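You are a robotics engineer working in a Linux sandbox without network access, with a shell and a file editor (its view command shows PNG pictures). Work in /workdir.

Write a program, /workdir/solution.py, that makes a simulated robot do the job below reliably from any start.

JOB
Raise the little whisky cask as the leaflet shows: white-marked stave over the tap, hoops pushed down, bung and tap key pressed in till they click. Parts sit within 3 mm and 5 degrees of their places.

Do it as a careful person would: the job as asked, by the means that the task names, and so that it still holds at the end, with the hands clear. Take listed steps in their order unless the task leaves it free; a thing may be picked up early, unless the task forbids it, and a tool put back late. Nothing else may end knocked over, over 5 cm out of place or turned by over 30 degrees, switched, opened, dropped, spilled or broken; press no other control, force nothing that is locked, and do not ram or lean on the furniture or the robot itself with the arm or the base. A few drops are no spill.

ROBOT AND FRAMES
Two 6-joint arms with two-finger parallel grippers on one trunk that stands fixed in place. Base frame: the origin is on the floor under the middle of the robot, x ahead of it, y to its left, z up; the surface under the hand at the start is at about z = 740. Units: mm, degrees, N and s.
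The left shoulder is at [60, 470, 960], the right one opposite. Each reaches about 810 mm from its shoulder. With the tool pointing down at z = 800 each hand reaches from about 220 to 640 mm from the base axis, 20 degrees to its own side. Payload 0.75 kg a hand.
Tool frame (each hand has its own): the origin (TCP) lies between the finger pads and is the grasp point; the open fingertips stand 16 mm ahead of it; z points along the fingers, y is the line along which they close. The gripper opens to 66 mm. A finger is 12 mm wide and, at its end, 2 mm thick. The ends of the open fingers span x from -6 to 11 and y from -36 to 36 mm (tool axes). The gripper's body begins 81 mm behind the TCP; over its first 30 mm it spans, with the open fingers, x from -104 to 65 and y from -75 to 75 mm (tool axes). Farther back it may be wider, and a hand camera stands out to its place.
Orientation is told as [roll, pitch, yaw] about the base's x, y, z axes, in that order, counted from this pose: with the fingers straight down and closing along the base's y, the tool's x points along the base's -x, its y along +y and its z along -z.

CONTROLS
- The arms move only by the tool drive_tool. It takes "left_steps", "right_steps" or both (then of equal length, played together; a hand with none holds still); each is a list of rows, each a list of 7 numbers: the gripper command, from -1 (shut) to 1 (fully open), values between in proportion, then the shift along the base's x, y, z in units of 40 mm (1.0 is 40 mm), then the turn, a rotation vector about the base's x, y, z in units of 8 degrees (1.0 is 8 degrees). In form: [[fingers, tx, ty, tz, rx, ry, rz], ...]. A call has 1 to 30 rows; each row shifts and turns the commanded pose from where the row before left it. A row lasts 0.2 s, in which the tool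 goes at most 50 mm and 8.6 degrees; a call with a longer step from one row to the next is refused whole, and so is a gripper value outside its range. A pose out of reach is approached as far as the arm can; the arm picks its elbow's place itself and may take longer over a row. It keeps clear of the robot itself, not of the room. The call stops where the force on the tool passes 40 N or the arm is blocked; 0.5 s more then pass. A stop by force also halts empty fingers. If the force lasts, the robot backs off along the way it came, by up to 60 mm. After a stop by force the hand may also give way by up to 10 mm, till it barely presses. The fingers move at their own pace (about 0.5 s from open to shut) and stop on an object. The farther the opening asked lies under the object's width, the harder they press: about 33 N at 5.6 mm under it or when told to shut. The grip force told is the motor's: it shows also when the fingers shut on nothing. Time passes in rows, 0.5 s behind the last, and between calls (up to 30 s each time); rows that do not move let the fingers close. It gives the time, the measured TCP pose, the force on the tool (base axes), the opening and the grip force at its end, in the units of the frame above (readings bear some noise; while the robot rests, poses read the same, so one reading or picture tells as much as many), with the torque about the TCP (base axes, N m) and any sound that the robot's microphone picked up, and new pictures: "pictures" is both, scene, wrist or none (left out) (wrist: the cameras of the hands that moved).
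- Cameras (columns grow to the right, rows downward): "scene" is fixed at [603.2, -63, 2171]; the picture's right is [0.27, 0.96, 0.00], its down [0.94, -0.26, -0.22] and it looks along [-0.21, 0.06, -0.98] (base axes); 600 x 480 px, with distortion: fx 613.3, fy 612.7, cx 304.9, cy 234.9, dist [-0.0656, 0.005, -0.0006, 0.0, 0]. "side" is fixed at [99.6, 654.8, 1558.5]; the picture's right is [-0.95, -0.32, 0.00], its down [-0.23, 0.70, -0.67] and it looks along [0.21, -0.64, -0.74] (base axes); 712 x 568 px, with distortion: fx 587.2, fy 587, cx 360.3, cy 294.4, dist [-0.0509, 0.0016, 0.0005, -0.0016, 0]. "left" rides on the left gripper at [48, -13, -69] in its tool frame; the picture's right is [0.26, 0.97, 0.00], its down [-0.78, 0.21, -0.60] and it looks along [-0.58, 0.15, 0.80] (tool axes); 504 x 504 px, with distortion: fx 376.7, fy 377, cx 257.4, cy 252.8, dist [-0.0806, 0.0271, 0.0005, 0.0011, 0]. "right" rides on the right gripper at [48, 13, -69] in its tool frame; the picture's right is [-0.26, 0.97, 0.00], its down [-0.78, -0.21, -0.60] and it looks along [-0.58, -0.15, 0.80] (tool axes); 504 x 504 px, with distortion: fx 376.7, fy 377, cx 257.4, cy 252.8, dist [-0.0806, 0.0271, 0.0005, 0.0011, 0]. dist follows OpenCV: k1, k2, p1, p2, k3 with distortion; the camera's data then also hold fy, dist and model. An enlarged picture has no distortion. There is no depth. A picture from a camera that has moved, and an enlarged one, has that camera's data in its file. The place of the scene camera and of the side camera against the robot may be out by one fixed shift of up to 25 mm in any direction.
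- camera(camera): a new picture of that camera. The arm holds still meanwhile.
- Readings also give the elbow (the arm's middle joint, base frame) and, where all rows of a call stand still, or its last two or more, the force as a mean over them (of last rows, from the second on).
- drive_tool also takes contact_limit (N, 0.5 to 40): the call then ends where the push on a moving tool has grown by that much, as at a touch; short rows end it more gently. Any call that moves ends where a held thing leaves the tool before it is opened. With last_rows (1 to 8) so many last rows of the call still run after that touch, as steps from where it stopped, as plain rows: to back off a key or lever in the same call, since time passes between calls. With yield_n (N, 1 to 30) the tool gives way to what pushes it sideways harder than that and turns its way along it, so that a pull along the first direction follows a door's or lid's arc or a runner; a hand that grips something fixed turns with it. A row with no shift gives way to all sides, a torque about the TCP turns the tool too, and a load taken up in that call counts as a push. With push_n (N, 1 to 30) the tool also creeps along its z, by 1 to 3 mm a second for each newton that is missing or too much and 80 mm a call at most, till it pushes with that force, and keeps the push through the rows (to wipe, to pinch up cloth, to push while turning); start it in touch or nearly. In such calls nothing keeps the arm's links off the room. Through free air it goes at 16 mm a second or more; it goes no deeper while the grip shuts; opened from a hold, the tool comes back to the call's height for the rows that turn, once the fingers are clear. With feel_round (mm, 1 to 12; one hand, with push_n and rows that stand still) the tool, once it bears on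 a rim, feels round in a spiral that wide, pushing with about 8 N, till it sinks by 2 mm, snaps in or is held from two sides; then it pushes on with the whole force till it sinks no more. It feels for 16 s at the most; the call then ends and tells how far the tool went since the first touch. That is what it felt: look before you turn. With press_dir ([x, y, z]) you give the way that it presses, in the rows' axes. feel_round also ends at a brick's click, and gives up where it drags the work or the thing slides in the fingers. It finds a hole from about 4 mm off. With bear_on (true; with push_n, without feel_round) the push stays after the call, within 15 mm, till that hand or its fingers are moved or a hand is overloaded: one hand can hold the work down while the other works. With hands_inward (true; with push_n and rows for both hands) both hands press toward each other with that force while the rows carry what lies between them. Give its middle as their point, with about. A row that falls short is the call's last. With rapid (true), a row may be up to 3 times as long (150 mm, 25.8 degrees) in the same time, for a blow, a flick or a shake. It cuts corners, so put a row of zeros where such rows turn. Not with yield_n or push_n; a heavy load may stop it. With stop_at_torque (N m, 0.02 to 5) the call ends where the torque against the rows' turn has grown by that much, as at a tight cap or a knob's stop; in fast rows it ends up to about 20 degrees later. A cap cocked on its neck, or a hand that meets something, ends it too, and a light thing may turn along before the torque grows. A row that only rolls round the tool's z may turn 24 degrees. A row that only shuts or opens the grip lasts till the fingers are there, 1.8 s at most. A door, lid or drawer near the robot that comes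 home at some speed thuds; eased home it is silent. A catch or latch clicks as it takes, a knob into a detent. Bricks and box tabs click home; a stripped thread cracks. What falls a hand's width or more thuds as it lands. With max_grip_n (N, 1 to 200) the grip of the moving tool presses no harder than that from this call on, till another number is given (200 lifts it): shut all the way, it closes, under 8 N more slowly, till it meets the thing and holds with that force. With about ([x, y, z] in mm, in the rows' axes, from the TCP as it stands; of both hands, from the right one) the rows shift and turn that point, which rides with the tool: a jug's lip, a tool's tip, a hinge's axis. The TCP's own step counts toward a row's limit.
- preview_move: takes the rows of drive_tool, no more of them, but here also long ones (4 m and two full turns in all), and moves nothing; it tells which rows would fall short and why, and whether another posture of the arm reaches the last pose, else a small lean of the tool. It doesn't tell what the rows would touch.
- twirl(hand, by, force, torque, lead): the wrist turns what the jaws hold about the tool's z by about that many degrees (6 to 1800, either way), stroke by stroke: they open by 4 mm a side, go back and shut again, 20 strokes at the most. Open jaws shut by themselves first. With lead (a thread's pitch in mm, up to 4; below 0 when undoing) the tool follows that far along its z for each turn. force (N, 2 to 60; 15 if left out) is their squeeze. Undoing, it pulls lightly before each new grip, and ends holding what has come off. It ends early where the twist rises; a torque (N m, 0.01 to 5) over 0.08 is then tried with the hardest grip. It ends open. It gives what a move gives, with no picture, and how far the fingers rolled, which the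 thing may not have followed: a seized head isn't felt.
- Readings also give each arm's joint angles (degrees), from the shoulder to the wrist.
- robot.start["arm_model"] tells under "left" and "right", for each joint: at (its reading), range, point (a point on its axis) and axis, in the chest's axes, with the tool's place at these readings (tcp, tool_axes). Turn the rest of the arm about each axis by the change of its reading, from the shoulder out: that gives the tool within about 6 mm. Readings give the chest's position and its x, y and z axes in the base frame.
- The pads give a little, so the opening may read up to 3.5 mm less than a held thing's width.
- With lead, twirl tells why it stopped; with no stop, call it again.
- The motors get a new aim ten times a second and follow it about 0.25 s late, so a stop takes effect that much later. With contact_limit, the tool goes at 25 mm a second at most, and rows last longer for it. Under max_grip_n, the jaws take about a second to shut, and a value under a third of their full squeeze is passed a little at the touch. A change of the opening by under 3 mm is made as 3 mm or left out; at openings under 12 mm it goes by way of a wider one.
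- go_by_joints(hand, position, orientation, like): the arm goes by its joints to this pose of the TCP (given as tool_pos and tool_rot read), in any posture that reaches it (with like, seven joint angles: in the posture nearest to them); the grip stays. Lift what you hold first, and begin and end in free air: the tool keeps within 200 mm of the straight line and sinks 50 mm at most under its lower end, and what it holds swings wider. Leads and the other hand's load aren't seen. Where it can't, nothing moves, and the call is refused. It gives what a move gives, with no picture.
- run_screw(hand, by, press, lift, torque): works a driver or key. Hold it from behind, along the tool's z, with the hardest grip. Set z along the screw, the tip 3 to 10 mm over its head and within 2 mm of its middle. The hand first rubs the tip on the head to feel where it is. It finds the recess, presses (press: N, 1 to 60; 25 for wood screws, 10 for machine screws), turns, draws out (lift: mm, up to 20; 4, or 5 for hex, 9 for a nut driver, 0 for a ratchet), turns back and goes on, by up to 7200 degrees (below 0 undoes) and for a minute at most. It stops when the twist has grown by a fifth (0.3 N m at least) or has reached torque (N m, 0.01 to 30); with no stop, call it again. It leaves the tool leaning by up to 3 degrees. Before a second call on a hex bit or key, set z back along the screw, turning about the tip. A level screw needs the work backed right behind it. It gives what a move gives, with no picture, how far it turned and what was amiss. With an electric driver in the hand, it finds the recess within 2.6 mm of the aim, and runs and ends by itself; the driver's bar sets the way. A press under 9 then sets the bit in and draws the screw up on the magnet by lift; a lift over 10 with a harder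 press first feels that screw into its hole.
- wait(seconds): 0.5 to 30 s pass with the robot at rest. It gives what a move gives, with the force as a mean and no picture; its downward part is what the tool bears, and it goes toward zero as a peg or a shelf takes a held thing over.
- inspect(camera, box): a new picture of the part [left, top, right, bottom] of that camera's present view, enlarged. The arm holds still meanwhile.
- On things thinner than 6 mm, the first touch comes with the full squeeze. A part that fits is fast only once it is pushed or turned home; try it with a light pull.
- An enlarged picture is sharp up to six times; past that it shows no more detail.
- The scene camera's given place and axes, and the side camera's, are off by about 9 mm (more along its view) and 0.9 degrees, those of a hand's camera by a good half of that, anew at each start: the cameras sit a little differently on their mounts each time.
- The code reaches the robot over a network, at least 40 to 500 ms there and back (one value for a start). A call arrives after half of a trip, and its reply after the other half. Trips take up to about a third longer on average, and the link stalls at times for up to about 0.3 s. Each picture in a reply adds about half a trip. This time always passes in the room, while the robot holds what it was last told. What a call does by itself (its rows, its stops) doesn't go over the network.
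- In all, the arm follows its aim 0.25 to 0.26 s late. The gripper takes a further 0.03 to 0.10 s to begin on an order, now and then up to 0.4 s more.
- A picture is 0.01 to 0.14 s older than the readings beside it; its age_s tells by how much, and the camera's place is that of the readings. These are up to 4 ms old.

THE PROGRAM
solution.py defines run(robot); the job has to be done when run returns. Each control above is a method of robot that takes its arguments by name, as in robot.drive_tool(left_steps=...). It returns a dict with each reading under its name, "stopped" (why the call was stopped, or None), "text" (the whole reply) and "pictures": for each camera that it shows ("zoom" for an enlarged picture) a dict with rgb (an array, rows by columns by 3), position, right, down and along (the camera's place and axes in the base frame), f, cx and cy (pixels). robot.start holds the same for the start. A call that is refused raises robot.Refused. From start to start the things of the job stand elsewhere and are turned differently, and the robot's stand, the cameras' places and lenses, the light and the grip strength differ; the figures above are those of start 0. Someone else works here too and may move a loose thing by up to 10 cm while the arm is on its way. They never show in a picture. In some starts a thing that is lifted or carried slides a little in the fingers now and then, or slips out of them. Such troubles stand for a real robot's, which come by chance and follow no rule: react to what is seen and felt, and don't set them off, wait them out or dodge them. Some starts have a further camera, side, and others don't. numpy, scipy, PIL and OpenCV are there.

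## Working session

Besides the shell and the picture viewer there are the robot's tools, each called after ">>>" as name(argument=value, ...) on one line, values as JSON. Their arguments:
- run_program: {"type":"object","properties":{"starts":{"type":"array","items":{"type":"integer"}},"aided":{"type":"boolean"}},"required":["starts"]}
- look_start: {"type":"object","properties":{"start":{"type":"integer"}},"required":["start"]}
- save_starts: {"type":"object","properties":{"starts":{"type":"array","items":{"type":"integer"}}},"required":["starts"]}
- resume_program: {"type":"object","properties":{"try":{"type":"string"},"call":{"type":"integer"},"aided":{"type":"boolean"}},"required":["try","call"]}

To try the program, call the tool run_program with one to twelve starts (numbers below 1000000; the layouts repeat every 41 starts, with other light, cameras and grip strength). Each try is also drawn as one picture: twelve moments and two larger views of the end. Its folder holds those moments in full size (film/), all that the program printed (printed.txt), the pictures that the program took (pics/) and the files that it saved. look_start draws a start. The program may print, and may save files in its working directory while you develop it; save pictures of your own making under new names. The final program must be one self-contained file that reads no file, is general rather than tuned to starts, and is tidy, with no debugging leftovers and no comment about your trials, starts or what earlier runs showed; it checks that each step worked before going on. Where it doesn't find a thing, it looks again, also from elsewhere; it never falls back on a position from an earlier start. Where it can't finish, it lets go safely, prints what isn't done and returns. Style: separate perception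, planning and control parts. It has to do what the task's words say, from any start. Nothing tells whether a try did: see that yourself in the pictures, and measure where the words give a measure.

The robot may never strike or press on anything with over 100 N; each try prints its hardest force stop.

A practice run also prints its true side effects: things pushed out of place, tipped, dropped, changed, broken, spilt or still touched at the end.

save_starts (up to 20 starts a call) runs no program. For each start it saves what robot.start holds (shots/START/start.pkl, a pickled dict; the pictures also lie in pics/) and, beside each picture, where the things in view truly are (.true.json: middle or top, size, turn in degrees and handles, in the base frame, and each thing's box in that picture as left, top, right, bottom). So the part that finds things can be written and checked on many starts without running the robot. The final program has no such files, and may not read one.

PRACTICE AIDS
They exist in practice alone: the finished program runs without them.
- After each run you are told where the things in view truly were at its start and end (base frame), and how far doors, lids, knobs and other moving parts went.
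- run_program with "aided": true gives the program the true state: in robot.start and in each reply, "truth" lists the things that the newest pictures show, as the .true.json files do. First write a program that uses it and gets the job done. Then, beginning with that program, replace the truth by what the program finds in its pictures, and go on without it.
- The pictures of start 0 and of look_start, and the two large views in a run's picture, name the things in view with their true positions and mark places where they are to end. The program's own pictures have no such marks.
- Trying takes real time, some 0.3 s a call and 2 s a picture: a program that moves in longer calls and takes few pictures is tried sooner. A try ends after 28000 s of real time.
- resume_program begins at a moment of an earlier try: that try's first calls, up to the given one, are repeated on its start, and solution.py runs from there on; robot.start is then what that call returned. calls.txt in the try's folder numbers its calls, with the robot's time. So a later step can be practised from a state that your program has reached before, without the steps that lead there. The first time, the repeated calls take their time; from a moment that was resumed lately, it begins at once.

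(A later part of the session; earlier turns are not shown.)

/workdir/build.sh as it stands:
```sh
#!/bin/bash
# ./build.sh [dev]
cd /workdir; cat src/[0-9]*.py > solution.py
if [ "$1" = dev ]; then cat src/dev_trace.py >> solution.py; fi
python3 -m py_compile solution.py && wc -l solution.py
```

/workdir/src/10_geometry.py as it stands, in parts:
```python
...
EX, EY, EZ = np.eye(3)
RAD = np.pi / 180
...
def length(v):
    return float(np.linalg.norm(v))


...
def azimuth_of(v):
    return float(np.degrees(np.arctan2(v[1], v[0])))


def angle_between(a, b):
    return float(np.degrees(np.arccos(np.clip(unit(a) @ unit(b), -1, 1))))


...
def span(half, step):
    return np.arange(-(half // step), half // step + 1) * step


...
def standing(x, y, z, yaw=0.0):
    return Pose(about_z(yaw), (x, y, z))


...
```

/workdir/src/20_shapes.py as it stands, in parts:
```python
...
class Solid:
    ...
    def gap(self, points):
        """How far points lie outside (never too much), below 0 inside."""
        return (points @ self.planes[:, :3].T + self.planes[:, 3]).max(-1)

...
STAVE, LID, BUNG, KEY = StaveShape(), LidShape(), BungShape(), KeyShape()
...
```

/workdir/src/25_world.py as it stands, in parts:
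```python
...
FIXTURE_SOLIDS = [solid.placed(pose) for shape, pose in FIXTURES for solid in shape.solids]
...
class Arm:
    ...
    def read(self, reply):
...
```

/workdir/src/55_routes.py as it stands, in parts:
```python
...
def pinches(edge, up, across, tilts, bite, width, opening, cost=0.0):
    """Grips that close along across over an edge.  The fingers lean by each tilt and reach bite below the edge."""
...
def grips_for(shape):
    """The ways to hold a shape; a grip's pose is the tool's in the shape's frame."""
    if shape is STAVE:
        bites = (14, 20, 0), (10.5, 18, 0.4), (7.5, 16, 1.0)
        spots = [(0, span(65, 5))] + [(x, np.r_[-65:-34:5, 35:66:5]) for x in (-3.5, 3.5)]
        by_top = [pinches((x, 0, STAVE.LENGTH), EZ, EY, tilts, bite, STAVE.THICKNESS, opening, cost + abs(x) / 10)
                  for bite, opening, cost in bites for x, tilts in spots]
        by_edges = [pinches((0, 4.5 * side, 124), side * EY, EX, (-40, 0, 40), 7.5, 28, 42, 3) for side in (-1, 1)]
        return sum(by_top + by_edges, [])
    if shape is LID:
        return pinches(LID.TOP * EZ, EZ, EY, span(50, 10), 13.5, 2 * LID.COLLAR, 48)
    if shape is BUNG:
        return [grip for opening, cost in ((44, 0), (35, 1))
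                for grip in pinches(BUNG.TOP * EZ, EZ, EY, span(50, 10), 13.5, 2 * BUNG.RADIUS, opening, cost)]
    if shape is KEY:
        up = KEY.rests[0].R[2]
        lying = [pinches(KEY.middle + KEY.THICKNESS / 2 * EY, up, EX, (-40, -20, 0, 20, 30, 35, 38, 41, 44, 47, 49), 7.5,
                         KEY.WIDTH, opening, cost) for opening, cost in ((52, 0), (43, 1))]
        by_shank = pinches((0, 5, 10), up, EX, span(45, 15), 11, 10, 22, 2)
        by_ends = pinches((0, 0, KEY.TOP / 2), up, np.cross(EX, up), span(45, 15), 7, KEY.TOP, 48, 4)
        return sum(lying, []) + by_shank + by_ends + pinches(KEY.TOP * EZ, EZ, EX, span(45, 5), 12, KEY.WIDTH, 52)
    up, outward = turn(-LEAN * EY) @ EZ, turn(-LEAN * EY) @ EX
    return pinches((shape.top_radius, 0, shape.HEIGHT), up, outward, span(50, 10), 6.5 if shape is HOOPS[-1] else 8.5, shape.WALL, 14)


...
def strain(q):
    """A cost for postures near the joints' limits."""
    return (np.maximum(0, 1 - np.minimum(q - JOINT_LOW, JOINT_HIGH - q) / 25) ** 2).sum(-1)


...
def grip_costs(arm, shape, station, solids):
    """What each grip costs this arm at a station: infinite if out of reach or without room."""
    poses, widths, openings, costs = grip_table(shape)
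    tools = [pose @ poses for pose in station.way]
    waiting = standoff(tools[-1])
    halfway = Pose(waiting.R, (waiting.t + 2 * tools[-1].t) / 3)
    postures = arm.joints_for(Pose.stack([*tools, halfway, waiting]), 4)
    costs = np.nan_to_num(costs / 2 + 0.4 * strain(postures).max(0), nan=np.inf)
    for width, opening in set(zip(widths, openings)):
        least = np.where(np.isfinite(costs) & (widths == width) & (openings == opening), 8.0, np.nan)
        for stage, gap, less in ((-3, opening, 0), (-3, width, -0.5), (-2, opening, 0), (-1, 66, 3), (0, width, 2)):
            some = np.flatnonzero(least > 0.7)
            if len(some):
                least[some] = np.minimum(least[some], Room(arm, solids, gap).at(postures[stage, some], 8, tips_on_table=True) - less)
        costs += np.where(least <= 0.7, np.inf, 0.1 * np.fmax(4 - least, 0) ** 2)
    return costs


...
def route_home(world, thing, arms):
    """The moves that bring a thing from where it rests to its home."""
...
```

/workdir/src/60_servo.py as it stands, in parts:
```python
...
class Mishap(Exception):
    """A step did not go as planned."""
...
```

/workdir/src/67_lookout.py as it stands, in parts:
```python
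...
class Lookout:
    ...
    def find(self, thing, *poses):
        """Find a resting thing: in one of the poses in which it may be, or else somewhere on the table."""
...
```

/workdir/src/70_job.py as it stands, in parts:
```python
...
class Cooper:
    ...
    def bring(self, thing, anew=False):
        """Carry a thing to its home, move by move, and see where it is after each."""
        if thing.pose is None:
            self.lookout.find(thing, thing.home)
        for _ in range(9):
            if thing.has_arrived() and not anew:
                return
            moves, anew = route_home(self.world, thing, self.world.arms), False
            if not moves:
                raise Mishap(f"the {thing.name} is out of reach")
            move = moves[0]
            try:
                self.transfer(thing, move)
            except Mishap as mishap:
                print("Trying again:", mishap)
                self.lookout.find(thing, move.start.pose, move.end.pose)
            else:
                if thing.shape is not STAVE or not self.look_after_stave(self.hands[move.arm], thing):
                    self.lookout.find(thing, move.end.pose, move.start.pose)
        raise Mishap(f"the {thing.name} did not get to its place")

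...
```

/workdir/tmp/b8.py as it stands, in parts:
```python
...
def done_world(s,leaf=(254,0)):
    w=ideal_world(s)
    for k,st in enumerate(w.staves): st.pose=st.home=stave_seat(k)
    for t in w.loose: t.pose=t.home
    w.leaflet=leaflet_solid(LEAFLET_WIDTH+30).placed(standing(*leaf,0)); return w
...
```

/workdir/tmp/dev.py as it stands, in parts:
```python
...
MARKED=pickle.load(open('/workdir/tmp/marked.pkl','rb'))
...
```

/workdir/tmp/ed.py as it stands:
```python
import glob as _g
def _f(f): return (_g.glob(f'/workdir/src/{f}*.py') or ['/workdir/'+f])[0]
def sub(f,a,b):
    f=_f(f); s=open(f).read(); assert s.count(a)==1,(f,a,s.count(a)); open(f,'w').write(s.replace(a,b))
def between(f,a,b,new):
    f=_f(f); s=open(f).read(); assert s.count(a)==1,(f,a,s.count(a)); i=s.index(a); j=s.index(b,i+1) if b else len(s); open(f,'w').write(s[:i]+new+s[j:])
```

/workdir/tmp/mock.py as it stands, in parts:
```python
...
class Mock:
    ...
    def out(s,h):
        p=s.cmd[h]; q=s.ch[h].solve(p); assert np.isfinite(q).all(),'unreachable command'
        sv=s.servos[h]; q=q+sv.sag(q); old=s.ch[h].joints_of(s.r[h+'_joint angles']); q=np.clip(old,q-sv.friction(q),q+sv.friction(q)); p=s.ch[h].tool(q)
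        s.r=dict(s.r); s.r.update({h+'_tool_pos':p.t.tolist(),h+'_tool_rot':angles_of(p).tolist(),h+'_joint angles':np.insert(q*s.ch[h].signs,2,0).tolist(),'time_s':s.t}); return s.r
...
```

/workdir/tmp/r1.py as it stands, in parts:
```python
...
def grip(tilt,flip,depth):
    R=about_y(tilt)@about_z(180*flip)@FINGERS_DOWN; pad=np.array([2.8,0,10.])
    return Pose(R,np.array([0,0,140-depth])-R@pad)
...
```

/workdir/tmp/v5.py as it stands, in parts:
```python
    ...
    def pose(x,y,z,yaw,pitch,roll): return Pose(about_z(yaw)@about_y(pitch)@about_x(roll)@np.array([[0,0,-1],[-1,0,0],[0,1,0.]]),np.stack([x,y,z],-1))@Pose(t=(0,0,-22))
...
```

```bash
cd /workdir
head -12 tmp/b8.py; sed -n '/^def upright_relays/,$p' src/55_routes.py; cat tmp/mock.py
```

```text
exec(open('/workdir/tmp/dev.py').read())
def done_world(s,leaf=(254,0)):
    w=ideal_world(s)
    for k,st in enumerate(w.staves): st.pose=st.home=stave_seat(k)
    for t in w.loose: t.pose=t.home
    w.leaflet=leaflet_solid(LEAFLET_WIDTH+30).placed(standing(*leaf,0)); return w
def key_pose(x,y,yaw): return standing(x,y,0,yaw)@KEY.rests[0][0]
if __name__=='__main__':
  for s,p in ((0,(148.9,-70.8,-11)),(1,(-53.3,-276.6,-104))):
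    w=done_world(s); t=w.key; t.pose=key_pose(*p); sol=w.solids([t])
    print(s,'paddle',t.pose(KEY.middle))
    for a in w.arms:
def upright_relays(world, stave):
    """The free places in the groove and slots in the rack."""
    taken = np.array([other.pose.t for other in world.staves if other.pose is not None] + [stave_seat(0).t])
    stations = [groove_station(place) for place in range(12)]
    stations += [stations_at(STAVE, RACK_POSE @ RACK.slot(index))[0] for index in range(12) if stave.pose.R[2, 2] < 0.9]
    return [[station] for station in stations if cdist([station.pose.t], taken).min() > 18]


def route_home(world, thing, arms):
    """The moves that bring a thing from where it rests to its home."""
    solids = world.solids([thing]) + ([] if thing.on_table else [LOOSE_LAYER])
    costs_at = functools.cache(lambda arm, station: grip_costs(arm, thing.shape, station, solids))
    starts, goals = stations_at(thing.shape, thing.pose), home_stations(thing)
    relays = upright_relays(world, thing) if thing.shape is STAVE else []
    cost, moves = cheapest_route(arms, thing.shape, starts, relays, goals, costs_at)
    if cost > 5 and thing.on_table:
        cost, moves = cheapest_route(arms, thing.shape, starts, relays + table_relays(world, thing), goals, costs_at)
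    return moves


def pressing_move(world, thing):
    """The arm, the grip and the way round in which a thing that stands in its hole is best pressed home."""
    solids, options = world.solids([thing]) + [LOOSE_LAYER], []
    slants = 8 * (1 + grip_table(thing.shape)[0].R[:, 2, 2])
    for start, arm in itertools.product(stations_at(thing.shape, thing.pose), world.arms):
        home = max(alike(thing.shape, thing.home), key=lambda pose: pose.R[:, 0] @ start.pose.R[:, 0])
        end = Station([start.pose], [home])
        costs = grip_costs(arm, thing.shape, end, solids) + slants
        options.append((costs.min(), Move(arm, grips_for(thing.shape)[costs.argmin()], start, end)))
    cost, move = min(options, key=lambda option: option[0])
    return move if np.isfinite(cost) else None


def stave_order(world, marked):
    """The (stave, place) pairs in an order in which the arms can reach them all.

    The ring is taken apart in thought, the handiest place first, and raised the other way round.
    """
    arms = world.arms
    slots = {stations_at(STAVE, stave.pose)[0]: stave for stave in world.staves if stave is not marked}
    at_slots = {(arm, station): grip_costs(arm, STAVE, station, world.solids([stave]))
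                for station, stave in slots.items() for arm in arms}
    for costs in at_slots.values():
        costs += 0.007 * np.isfinite(costs).sum()
    grooves, filled, order = [groove_station(place) for place in range(12)], set(range(12)), []

    @functools.cache
    def at_groove(arm, place, neighbours):
        solids = world.solids() + [STAVE.solids[0].placed(stave_seat(other)) for other in neighbours]
        return grip_costs(arm, STAVE, grooves[place], solids)

    def costs_at(arm, station):
        if station in slots:
            return at_slots[arm, station]
        place = grooves.index(station)
        return at_groove(arm, place, frozenset(others & {(place + side) % 12 for side in (-1, 1)}))

    for _ in range(11):
        options = []
        for place in filled - {0}:
            others = filled - {place}
            relays = [[grooves[free]] for free in range(12) if free not in filled]
            cost, moves = cheapest_route(arms, STAVE, list(slots), relays, [grooves[place]], costs_at)
            beside = sum((place + side) % 12 in others for side in (-1, 1))
            options.append((cost + 0.6 * (place < 6) + 0.3 * beside, place, moves))
        _, place, moves = min(options, key=lambda option: option[0])
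        order.append((slots.pop(moves[0].start if moves else next(iter(slots))), place))
        filled.remove(place)
    return [(marked, 0)] + order[::-1]


# kinematic mock: no pictures, perfect calibration
import os,sys; os.makedirs('/tmp/mock',exist_ok=True); os.chdir('/tmp/mock')
exec(open('/workdir/tmp/dev.py').read())
class Mock:
    class Refused(Exception): pass
    def __init__(s,n):
        s.start=start_of(n); s.r=dict(s.start,stopped=None,text=''); s.ch={h:Chain(h,s.start) for h in HANDS}
        s.cmd={h:pose_from_reading(s.start[h+'_tool_pos'],s.start[h+'_tool_rot']) for h in HANDS}; s.t=0; s.grip=9
    def out(s,h):
        p=s.cmd[h]; q=s.ch[h].solve(p); assert np.isfinite(q).all(),'unreachable command'
        sv=s.servos[h]; q=q+sv.sag(q); old=s.ch[h].joints_of(s.r[h+'_joint angles']); q=np.clip(old,q-sv.friction(q),q+sv.friction(q)); p=s.ch[h].tool(q)
        s.r=dict(s.r); s.r.update({h+'_tool_pos':p.t.tolist(),h+'_tool_rot':angles_of(p).tolist(),h+'_joint angles':np.insert(q*s.ch[h].signs,2,0).tolist(),'time_s':s.t}); return s.r
    def go_by_joints(s,hand,position,orientation,like): s.cmd[hand]=pose_from_reading(position,orientation); s.t+=1; return s.out(hand)
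    def drive_tool(s,**k):
        for h in HANDS:
            for row in k.get(h+'_steps',()):
                st=np.array(row[1:])*ROW_UNITS; assert length(st[:3])<50 and length(st[3:])<8.6 and abs(row[0])<=1
                s.cmd[h]=s.cmd[h].moved(st); s.t+=.2; s.out(h); s.r[h+'_gripper_width']=max(33*(row[0]+1),s.grip-1,0)
        s.t+=.8; return s.r
    def camera(s,camera): s.t+=.4; return s.r
def true_things(n):
    T={}
    for f in glob.glob(f'/workdir/shots/{n%41}/**/*.true.json',recursive=True):
        d=json.load(open(f))
        for t in (d if isinstance(d,list) else d.get('things',[])): T[t['name']]=np.array(t['centre'])[:2]-MARKED[n%41]+(11,135.9)
    return T
def mock_job(n):
    robot=Mock(n); job=Cooper(robot); robot.servos={a.hand:h.servo for a,h in job.hands.items()}; w=job.world
    for a in w.arms: a.stand=standing(*(MARKED[n%41]-(11,135.9)),TABLE).inverse()
    T=true_things(n); TRUE.clear(); rng=np.random.default_rng(n); sol=list(FIXTURE_SOLIDS)
    for th,nm,d in zip(w.hoops+[w.lid],('large hoop','medium hoop','small hoop','cask lid'),((-90,-175),(130,-190),(-105,305),(-110,145))):
        TRUE[th.shape]=standing(*T.get(nm,d),0); sol+=[x.placed(TRUE[th.shape]) for x in th.shape.solids]+[drum(66,0,14).placed(TRUE[th.shape])]
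    for th in (w.bung,w.key):
        for _ in range(999):
            p=standing(rng.uniform(-142,200),rng.uniform(-340,60),0,rng.uniform(0,360))@th.shape.rests[0][0]
            if min(x.gap(p(th.shape.skin)).min() for x in sol)>12 and cdist([p.t[:2]],w.shoulders()[:,:2]).min()<600: break
        TRUE[th.shape]=p; sol+=[x.placed(p) for x in th.shape.solids]
    return robot,job
TRUE={}; LOG=[]
find_bench=lambda *a: Pose()
find_leaflet=lambda *a: standing(230,0,0)
def _sight(self,shot):
    if len(self.calibration.sightings)<14: self.calibration.see_bench(shot.pose,np.diag([10,10,10,500,500,500.]))
    return True
Hand.sight=_sight
at_rest=lambda shots,thing,others: Sighting(getattr(thing,'true',thing.pose),1,100)
in_the_fingers=lambda shots,arm,others: (LOG.append('!1view') if len(shots)<2 else 0, Sighting(arm.held.pose,1,100))[1]
whiteness=lambda shots,stave: -length(stave.pose.t)
def scan_table(shot,shape,others): p=TRUE[shape](shape.skin); return [TRUE[shape]] if (shot.shows(p)&unhidden(p,shot.pose.t,others)).mean()>.7 and length(p[0]-shot.pose.t)<500 else []
on_the_table=lambda shots,shape,guess,others,doubt: Sighting(guess,float(guess is TRUE[shape]),100)
_take=Hand.take
def take(self,thing,grip):
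    self.servo.robot.grip=grip.width
    if thing.shape is not STAVE: LOG.append(f'{thing.name[:3]}:{self.arm.hand[0]}{angle_between((thing.pose@grip.pose).R[:,2],-EZ):.0f}')
    _take(self,thing,grip)
Hand.take=take
_push=Hand.push_down
def push_down(self,p):
    self.servo.robot.grip=0; LOG.append(f'p{self.arm.hand[0]}{azimuth_of(p.outward):.0f}/{angle_between(p.tool.R[:,2],-EZ):.0f}'); _push(self,p)
    h=[h for h in self.world.hoops if h.has_arrived()][-1]; d=min(p.depth,18)*np.random.uniform(.8,1.2)
    h.true=h.pose.moved(np.r_[0,0,-.37*d,np.cross(EZ,p.outward)*.63*d/60/RAD])
Hand.push_down=push_down
_let=Hand.let_go
def let_go(self,o):
    h=self.arm.held; _let(self,o)
    if h and h.shape in HOOPS and not h.on_table: h.true=Pose(t=(0,0,min(h.home.t[2]+24,196.5)))
Hand.let_go=let_go
def _press(self,force,point,depth): self.line(self.arm.tool.shifted(-min(depth-5,12)*EZ),30); self.clicked=True
Servo.press=_press
if __name__=='__main__':
    import faulthandler,traceback; faulthandler.dump_traceback_later(560,exit=True)
    skip='-s' in sys.argv
    for n in [int(a) for a in sys.argv[1:] if a!='-s']:
        t=time.time(); robot,job=mock_job(n); LOG.clear()
        try:
            for name,step in job.to_do:
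                if skip and 'staves' in name:
                    for k,st in enumerate(job.world.staves): st.home=st.pose=stave_seat(k); st.sure=False
                else: step()
                LOG.append(f'[{robot.t:.0f}/{time.time()-t:.0f}]')
        except Mishap as e: print('MISHAP',e,[f.name for f in traceback.extract_tb(e.__traceback__)][1:])
        print(n,'sim',round(robot.t),'cpu',round(time.time()-t),*LOG,flush=True)
```

```bash
cd /workdir && sed -n '1,/def push_in/p' src/65_hands.py
```

```text
# ======================================================================================
# Control: what one hand can do
# ======================================================================================

PARKED = np.array([0, -40, 110, 0, 85, 0.0])


class Hand:
    """An arm with its servo and its camera.  Every look at the bench also refines its calibration."""

    def __init__(self, robot, world, arm):
        self.world, self.arm, self.partner, self.width_held = world, arm, None, 0.0
        self.servo, self.calibration = Servo(robot, world, arm), Calibration(arm)
        self.calibration.see_fingers(Shot(robot.start["pictures"][arm.hand]))

    def shoot(self):
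        arm = self.arm
        self.servo.call("camera", camera=arm.hand)
        shot = Shot(self.servo.reply["pictures"][arm.hand])
        shot.pose, shot.blockers = arm.tool @ arm.mount, self.partner.arm.solids()
        cover_fingers(shot, arm.tool, arm.width)
        return shot

    def sight(self, shot):
        """Tie a shot to the bench by the things whose places are sure; False if too little shows."""
        sure = [(thing.shape, thing.pose) for thing in self.world.things if thing.sure]
        others = [solid for thing in self.world.things if not thing.sure for solid in thing.solids()]
        doubt = float(np.clip(self.calibration.doubt(self.arm.q)[0], 1.0, 12))
        told = shot.pose
        fit = locate_camera(shot, FIXTURES + sure, others, [doubt] * 3 + [doubt / 3] * 3, 50 if doubt > 2.5 else 8)
        if fit.support < 0.5 or (fit.support - 0.25) * np.sqrt(fit.count) < 3:
            shot.pose = told
            return False
        self.calibration.see_bench(shot.pose, fit.information)
        return True

    def look(self):
        shot = self.shoot()
        self.sight(shot)
        return shot

    def room(self, shy=True):
        arm = self.arm
        load = arm.grip.local(arm.held.shape.skin) if arm.held else ()
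        solids = self.world.solids([arm.held]) + [LOOSE_LAYER]
        return Room(arm, solids, arm.width, load, self.partner.arm if shy else None)

    def move(self, q, speed=170):
        """To a posture through free air; the other hand makes way if it has to."""
        if not np.isfinite(q).all():
            raise Mishap("a pose is out of reach")
        path = find_path(self.room(shy=False), self.arm.q, q)
        if path is None:
            raise Mishap("there is no free way")
        corners = [self.arm.q] + path
        passed = np.vstack([between(a, b, 25) for a, b in zip(corners, path)])
        if (self.room().at(passed, 25) < self.room(shy=False).at(passed, 25)).any():
            if not self.partner.arm.held and min(travel(self.partner.arm.q, PARKED), travel(q, PARKED)) > 60:
                self.partner.move(PARKED)
            path = find_path(self.room(), self.arm.q, q)
            if path is None:
                raise Mishap("the other arm is in the way")
        self.servo.go(path, speed)

    def reach(self, tool):
        self.move(self.arm.joints_for(tool))

    def find_the_bench(self):
        """Look about from high over the table's near edge till the cask's stand shows."""
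        arm = self.arm
        arm.stand = self.partner.arm.stand
        for x, y in ((0, 0), (-20, -130), (0, 140), (120, 40), (-70, 30), (80, -220), (60, 250), (0, -60), (0, 70)):
            postures = view_postures(arm, (x, y, 130), (350, 390, 430), (45, 55, 65, 75))
            tools = arm.chain.tool(postures)
            faults = np.maximum(TABLE + 380 - tools.t[:, 2], 0) + np.maximum(tools.t[:, 0] - 340, 0)
            costs = travel(postures, arm.q) + 50 * faults + 2000 * tools.R[:, 2, 2] + 3 * np.linalg.norm(arm.stand(tools.t) - (x, y, 130), axis=1)
            self.move(postures[costs.argmin()])
            shot = self.shoot()
            if len(self.calibration.mounts) < 3:
                self.calibration.see_fingers(Shot(self.servo.reply["pictures"][arm.hand]))
            shot.pose, shot.blockers = arm.tool @ arm.mount, []
            bench = find_bench(shot, self.world.staves)
            if bench is not None:
                arm.stand, shot.pose = bench.inverse() @ arm.stand, bench.inverse() @ shot.pose
                if self.sight(shot):
                    return
        raise Mishap("the cask's stand was not found")

    def calibrate(self):
        """Look at the bench from the postures that the calibration knows least about; the shots taken."""
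        arm, dice, shots = self.arm, np.random.default_rng(1), []
        for _ in range(14):
            postures = view_postures(arm, (10, 40, 120), (270, 340), (45, 60, 75))
            postures = postures[(arm.tool_at(postures).R[:, 2, 2] < -0.6) & (np.abs(postures[:, 3]) < 70)]
            postures = dice.permutation(postures)[:500]
            postures = postures[self.room(shy=False).at(postures) > 30]
            doubts = self.calibration.doubt(postures)
            if doubts.max() < 1.3:
                break
            ways = travel(postures, arm.q)
            self.move(postures[np.argmax(np.minimum(doubts, 6) * (ways > 200) / (1200 + ways))])
            shots.append(self.look())
        return shots

    def take(self, thing, grip):
        """Grip a thing where it rests, after a last look at it."""
        arm, servo = self.arm, self.servo
        servo.open_to(66)
        self.reach(standoff(thing.pose @ grip.pose))
        sighting = at_rest([self.look()], thing, self.world.solids([thing]))
        if sighting.support > (0.6 if thing.on_table else 0.7) and sighting.count > 12:
            thing.pose = sighting.pose
        elif thing.on_table and sighting.count > 12 and sighting.support < 0.5:
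            raise Mishap(f"the {thing.name} is no longer where it was")
        tool = thing.pose @ grip.pose
        servo.open_to(grip.opening)
        if thing.on_table:
            servo.line(tool.shifted(18 * EZ), 60)
            servo.settle(tool.shifted(18 * EZ), 1.2, [PAD], (1, 1, 0.2))
        servo.line(tool, 40)
        if length(arm.tool(PAD) - tool(PAD)) > 7:
            raise Mishap(f"the fingers do not get round the {thing.name}")
        servo.settle(tool, 1.0, [PAD, *grip.pose.local(thing.shape.marks[:1])], (1, 1, 0.9))
        servo.shut()
        thing.sure, self.width_held = False, grip.width
        arm.held, arm.grip = thing, seated(thing.pose.inverse() @ arm.tool, grip.pose)
        self.feel()

    def feel(self):
        """Make sure by the opening that the thing is between the fingers."""
        arm = self.arm
        if abs(arm.width - self.width_held + 1.5) > 3.5:
            name, arm.held = arm.held.name, None
            raise Mishap(f"the {name} is not in the fingers")

    def carry(self, pose, speed):
        self.servo.line(pose @ self.arm.grip, speed)
        self.feel()

    def lift(self, station):
        for pose in station.above[::-1]:
            self.carry(pose, 50)

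    def lower(self, station):
        """Bring the held thing down a station's way; False if something holds it up."""
        arm, thing = self.arm, self.arm.held
        marks = arm.grip.local(thing.shape.marks)
        for pose in station.above:
            self.carry(pose, 30)
            self.servo.settle(pose @ arm.grip, 0.9 if pose is station.above[-1] else 2, marks, (1, 1, 0.4))
        for pose in station.down:
            self.carry(pose.shifted(-1.2 * EZ), 30)
            if thing.pose.t[2] - pose.t[2] > 1.5:
                self.carry(pose.shifted(-2 * EZ), 30)
            if thing.pose.t[2] - pose.t[2] > 3.5:
                return False
        if thing.shape is HOOPS[-1] and not thing.on_table:
            self.servo.press(-14 * EZ, FINGERTIP, arm.tool(FINGERTIP)[2] - CASK_TOP - 0.5)
        return True

    def press_home(self, home, force):
        """Turn the held thing the right way round in its hole and press it down."""
        thing = self.arm.held
        upright = Pose(home.R, (*home.t[:2], thing.pose.t[2]))
        if thing.shape is KEY and angle_between(home.R[:, 0], thing.pose.R[:, 0]) > 1.5:
            self.carry(upright, 20)
        self.servo.press(-force * EZ, PAD, upright.t[2] - home.t[2] + 5)
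        thing.clicked |= self.servo.clicked

    def let_go(self, opening):
        arm, servo = self.arm, self.servo
        arm.held = None
        servo.open_to(max(opening, arm.width))
        self.back_off(standoff(arm.tool))
        servo.open_to(66)

    def back_off(self, tool):
        """In a straight line to this pose, or as near to it as the arm gets."""
        arm, servo = self.arm, self.servo
        if np.isfinite(arm.joints_for(tool)).all():
            servo.line(tool, 60)
        else:
            servo.go([arm.q + servo.toward(tool)], 60)

    @contextlib.contextmanager
    def beside_the_cask(self, push):
        """Bring the shut fingers near the pose of a push, and away again afterwards."""
        waiting = waiting_pose(push, push.tool)
        self.servo.shut()
        self.reach(waiting)
        try:
            yield
        finally:
            self.back_off(waiting)

    def push_in(self, push):
```

```bash
cd /workdir && sed -i 's/rests\[0\]\[0\]/rests[0]/' tmp/b8.py && sed -i 's/th.shape.rests\[0\]\[0\]/th.shape.rests[n%2 if th is w.bung else 0]/' tmp/mock.py && cat > tmp/p6.py <<'E'
exec(open('/workdir/tmp/b8.py').read().split("if __name__")[0])
rng=np.random.default_rng(int(sys.argv[1]))
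spots=[(-121,-333),(-102,-323),(-135,-296),(-138,-47),(-143,11),(-162,-194),(103,-328),(127,42),(129,-349),(182,-289),(37,-351),(42,-167)]
for s in map(int,sys.argv[2:]):
    w=done_world(s); t=w.bung; w.key.pose=None; out=[]; t0=time.time()
    for i,p in enumerate(spots):
        yaw=71.5 if i==0 else rng.uniform(0,360); t.pose=standing(*p,0,yaw)@BUNG.rests[1]
        m=route_home(w,t,w.arms)
        out.append('+'.join(f'{x.arm.hand[0]}{angle_between((x.start.pose@x.grip.pose).R[:,2],-EZ):.0f}/{angle_between((x.end.pose@x.grip.pose).R[:,2],-EZ):.0f}' for x in m) or f'NONE{p}az{azimuth_of(t.pose.R[:,2]):.0f}')
    print(s,MARKED[s],*out,'%.0fs'%(time.time()-t0),flush=True)
E
(timeout 560 python3 tmp/p6.py 1 12 0 32 5 & timeout 560 python3 tmp/p6.py 2 2 7 10 21; wait)
```

```text
12 [361 230] r40/30 r32/40 NONE(-135, -296)az-108 r45/30 NONE(-143, 11)az-108 r41/30 r29/40 NONE(127, 42)az-152 r19/50 r19/50 r40/30 r40/30 26s
2 [411 130] r50/20 r40/30 r50/20 NONE(-138, -47)az-157 NONE(-143, 11)az-57 NONE(-162, -194)az126 r41/30 NONE(127, 42)az-22 r41/30 NONE(182, -289)az9 r41/30 NONE(42, -167)az112 44s
0 [361 131] r50/20 r23/50 r50/20 NONE(-138, -47)az-166 NONE(-143, 11)az19 NONE(-162, -194)az73 r41/30 l41/30 r41/30 r23/50 NONE(37, -351)az-180 r29/40 35s
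7 [461 130] r40/30 r41/30 r40/30 l40/30 l41/30 r32/40 r41/30 NONE(127, 42)az156 r23/50 NONE(182, -289)az-23 NONE(37, -351)az35 NONE(42, -167)az94 27s
32 [361 -20] r50/20 r50/20 NONE(-135, -296)az-97 NONE(-138, -47)az-104 NONE(-143, 11)az171 NONE(-162, -194)az105 r40/30 r19/50 r50/20 r50/20 r50/20 r32/40 29s
10 [511 231] r19/50 r19/50 r19/50 NONE(-138, -47)az25 l41/30 l50/20 r19/50 NONE(127, 42)az-51 NONE(129, -349)az-52 NONE(182, -289)az-17 r19/50 r23/50 23s
21 [461  81] r50/20 r41/30 r40/30 NONE(-138, -47)az56 l29/40 r29/40 r50/20 NONE(127, 42)az68 r50/20 r41/30 r50/20 NONE(42, -167)az89 21s
5 [411 330] r50/50+l50/20 r29/29+l40/30 NONE(-135, -296)az131 NONE(-138, -47)az-120 l45/30 l23/50 NONE(103, -328)az75 NONE(127, 42)az-68 r41/41+l50/20 r29/29+l40/30 r41/41+l50/20 NONE(42, -167)az4 74s
```

```bash
cd /workdir && cat > tmp/e1.py <<'E'
exec(open('tmp/ed.py').read())
between('55_routes','''        return [grip for opening, cost in ((44, 0), (35, 1))''','''    if shape is KEY:
        up''','''        head = (BUNG.SHANK + BUNG.BEVEL) / 2 * EZ
        spots = (BUNG.TOP * EZ, EZ, 13.5, 0), (head + BUNG.RADIUS * EX, EX, 20, 1)
        return [grip for (edge, up, bite, cost), (opening, more) in itertools.product(spots, ((44, 0), (35, 1)))
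                for grip in pinches(edge, up, EY, span(50, 10), bite, 2 * BUNG.RADIUS, opening, cost + more)]
''')
E
python3 tmp/e1.py; (timeout 560 python3 tmp/p6.py 1 12 0 32 5 & timeout 560 python3 tmp/p6.py 2 2 7 10 21; wait)
```

```text
2 [411 130] r50/20 r40/30 r50/20 r14/70 l10/80 r25/90 r41/30 l36/90 r41/30 r20/90 r25/90 r20/90 7s
12 [361 230] r40/30 r32/40 r25/90 r45/30 NONE(-143, 11)az-108 r41/30 r29/40 l18/80 r19/50 r19/50 r40/30 r40/30 20s
7 [461 130] r40/30 r41/30 r40/30 l40/30 r25/90 r20/90 r41/30 NONE(127, 42)az156 r20/90 r25/90 r14/70 r20/90 17s
10 [511 231] r19/50 r19/50 r19/50 l25/90 l41/30 l50/20 r19/50 l43/50+l50/20 r25/90 r36/90 r19/50 r14/70 14s
0 [361 131] r50/20 r20/90 r50/20 r18/80 NONE(-143, 11)az19 NONE(-162, -194)az73 r41/30 l41/30 r41/30 r25/90 r31/80 r29/40 32s
21 [461  81] r50/20 r41/30 r40/30 r18/80 l29/40 r29/40 r50/20 NONE(127, 42)az68 r50/20 r41/30 r50/20 r20/90 17s
32 [361 -20] r50/20 r25/90 r31/80 NONE(-138, -47)az-104 r31/80 NONE(-162, -194)az105 r40/30 r19/50 r50/20 r50/20 r50/20 r25/90 29s
5 [411 330] r25/90 r20/90 r20/90 l0/70 l45/30 r25/90 r21/90 l25/90 r18/80 r29/29+l40/30 r25/90 l20/90 22s
```

```bash
cd /workdir && cat > tmp/e1.py <<'E'
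exec(open('tmp/ed.py').read())
sub('55_routes','''    costs = np.nan_to_num(costs / 2 + 0.4 * strain(postures).max(0), nan=np.inf)
''','''    flatness = np.maximum(waiting.R[:, 2, 2] + np.cos(65 * RAD), 0)
    costs = np.nan_to_num(costs / 2 + 0.4 * strain(postures).max(0) + 12 * flatness, nan=np.inf)
''')
sub('70_job','''            if not moves:
                raise Mishap(f"the {thing.name} is out of reach")
''','''            if not moves:
                self.lookout.find(thing, thing.pose)
                raise Mishap(f"the {thing.name} is out of reach")
''')
E
python3 tmp/e1.py; (timeout 250 python3 tmp/p6.py 1 12 5 & timeout 250 python3 tmp/p6.py 2 2 7; wait); (timeout 320 python3 tmp/mock.py -s 9 13 15 & timeout 320 python3 tmp/mock.py -s 12 17 6; wait) 2>&1 | sed 's/ p[lr][-0-9]*\/[0-9]*//g'
```

```text
2 [411 130] r50/20 r40/30 r50/20 r17/60 r0/70 r17/60 r41/30 l42/42+l40/30 r41/30 r14/70 r41/30 r17/60 21s
12 [361 230] r40/30 r32/40 r29/60 r45/30 NONE(-143, 11)az-108 r41/30 r29/40 l0/70 r19/50 r19/50 r40/30 r40/30 21s
7 [461 130] r40/30 r41/30 r40/30 l40/30 l41/30 r9/60 r41/30 NONE(127, 42)az156 r9/60 r14/70 r17/60 r17/60 17s
5 [411 330] r17/60 l41/30 l32/40 l17/60 l17/60 l40/30 r17/60 l41/30 r17/60 r25/25+l50/20 r29/60 r25/25+l50/20 31s
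MISHAP the tap key is out of reach ['press_in', 'bring']
9 sim 757 cpu 33 [57/1] [128/6] [128/6] [136/7] lar:r5 [282/12] med:r11 [438/19] sma:l11 [609/25] lid:l20 [659/27] bun:r40 bun:r10 [746/31]
12 sim 848 cpu 35 [47/1] [94/5] [94/5] [100/5] lar:l5 [274/13] med:r30 [446/20] sma:l11 [623/26] lid:l0 [681/28] bun:r30 bun:l0 [762/32] tap:r41 tap:l15 [848/35]
13 sim 814 cpu 29 [44/1] [84/3] [84/3] [92/4] lar:l21 [226/9] med:r50 [395/15] sma:l11 [583/21] lid:l20 [630/23] bun:r19 bun:l10 [718/26] tap:l44 tap:l15 [814/29]
17 sim 856 cpu 32 [41/1] [87/4] [87/4] [95/5] lar:r11 [267/11] med:r11 [464/18] sma:l11 [639/24] lid:l0 [693/26] bun:r41 bun:l0 [777/30] tap:r41 tap:l15 [856/32]
15 sim 870 cpu 33 [40/1] [89/4] [89/4] [98/4] lar:r30 [266/11] med:r30 [401/16] sma:l11 [581/22] lid:l20 [633/24] bun:r29 bun:l10 [720/27] tap:r20 tap:r38 tap:l15 [870/33]
6 sim 771 cpu 32 [41/1] [95/4] [95/4] [103/5] lar:r21 [233/10] med:r21 [360/16] sma:l11 [507/21] lid:l20 [568/24] bun:r30 bun:l10 [646/27] tap:r0 tap:r38 tap:l15 [771/32]
```

```bash
cd /workdir && ./build.sh dev && cat > tmp/p7.py <<'E'
exec(open('/workdir/tmp/b8.py').read().split("if __name__")[0])
rng=np.random.default_rng(int(sys.argv[1]))
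for s in map(int,sys.argv[2:]):
    w=done_world(s); t=w.key; out=[]; t0=time.time(); n=0; two=0
    while n<25:
        p=(rng.uniform(-160,190),rng.uniform(-352,50)); t.pose=standing(*p,0,rng.uniform(0,360))@KEY.rests[0]
        if min(x.gap(t.pose(KEY.skin)).min() for x in FIXTURE_SOLIDS)<12 or length(p)<128: continue
        n+=1; m=route_home(w,t,w.arms); two+=len(m)>1
        if not m: out.append(f'({p[0]:.0f},{p[1]:.0f})az{azimuth_of(t.pose.R[:,2]):.0f}')
    print(s,MARKED[s],'relayed',two,'NONE',*out,'%.0fs'%(time.time()-t0),flush=True)
E
(timeout 560 python3 tmp/p7.py 1 12 0 32 5 11 3 & timeout 560 python3 tmp/p7.py 2 2 7 10 21 1 14; wait)
```

```text
2565 solution.py
2 [411 130] relayed 15 NONE (156,-3)az-164 (-142,41)az131 25s
12 [361 230] relayed 16 NONE (-150,-49)az104 (-158,-246)az62 32s
7 [461 130] relayed 7 NONE (176,-66)az176 (152,32)az-29 16s
0 [361 131] relayed 12 NONE (141,-58)az127 (-134,35)az104 19s
32 [361 -20] relayed 10 NONE 15s
10 [511 231] relayed 19 NONE (186,35)az-94 (174,-40)az-43 (109,-86)az-145 34s
21 [461  81] relayed 17 NONE (178,-12)az96 34s
5 [411 330] relayed 17 NONE (159,-145)az19 (186,-189)az18 51s
1 [361 180] relayed 12 NONE (-144,-67)az-173 (-159,26)az-27 21s
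11 [411 230] relayed 14 NONE (161,-8)az-10 (151,12)az-125 (165,-1)az-41 (167,11)az167 36s
14 [461 230] relayed 12 NONE (70,-110)az-50 (136,-6)az-125 26s
3 [411 280] relayed 20 NONE (143,16)az137 (183,-58)az-151 (137,-66)az-18 (167,-173)az173 56s
```

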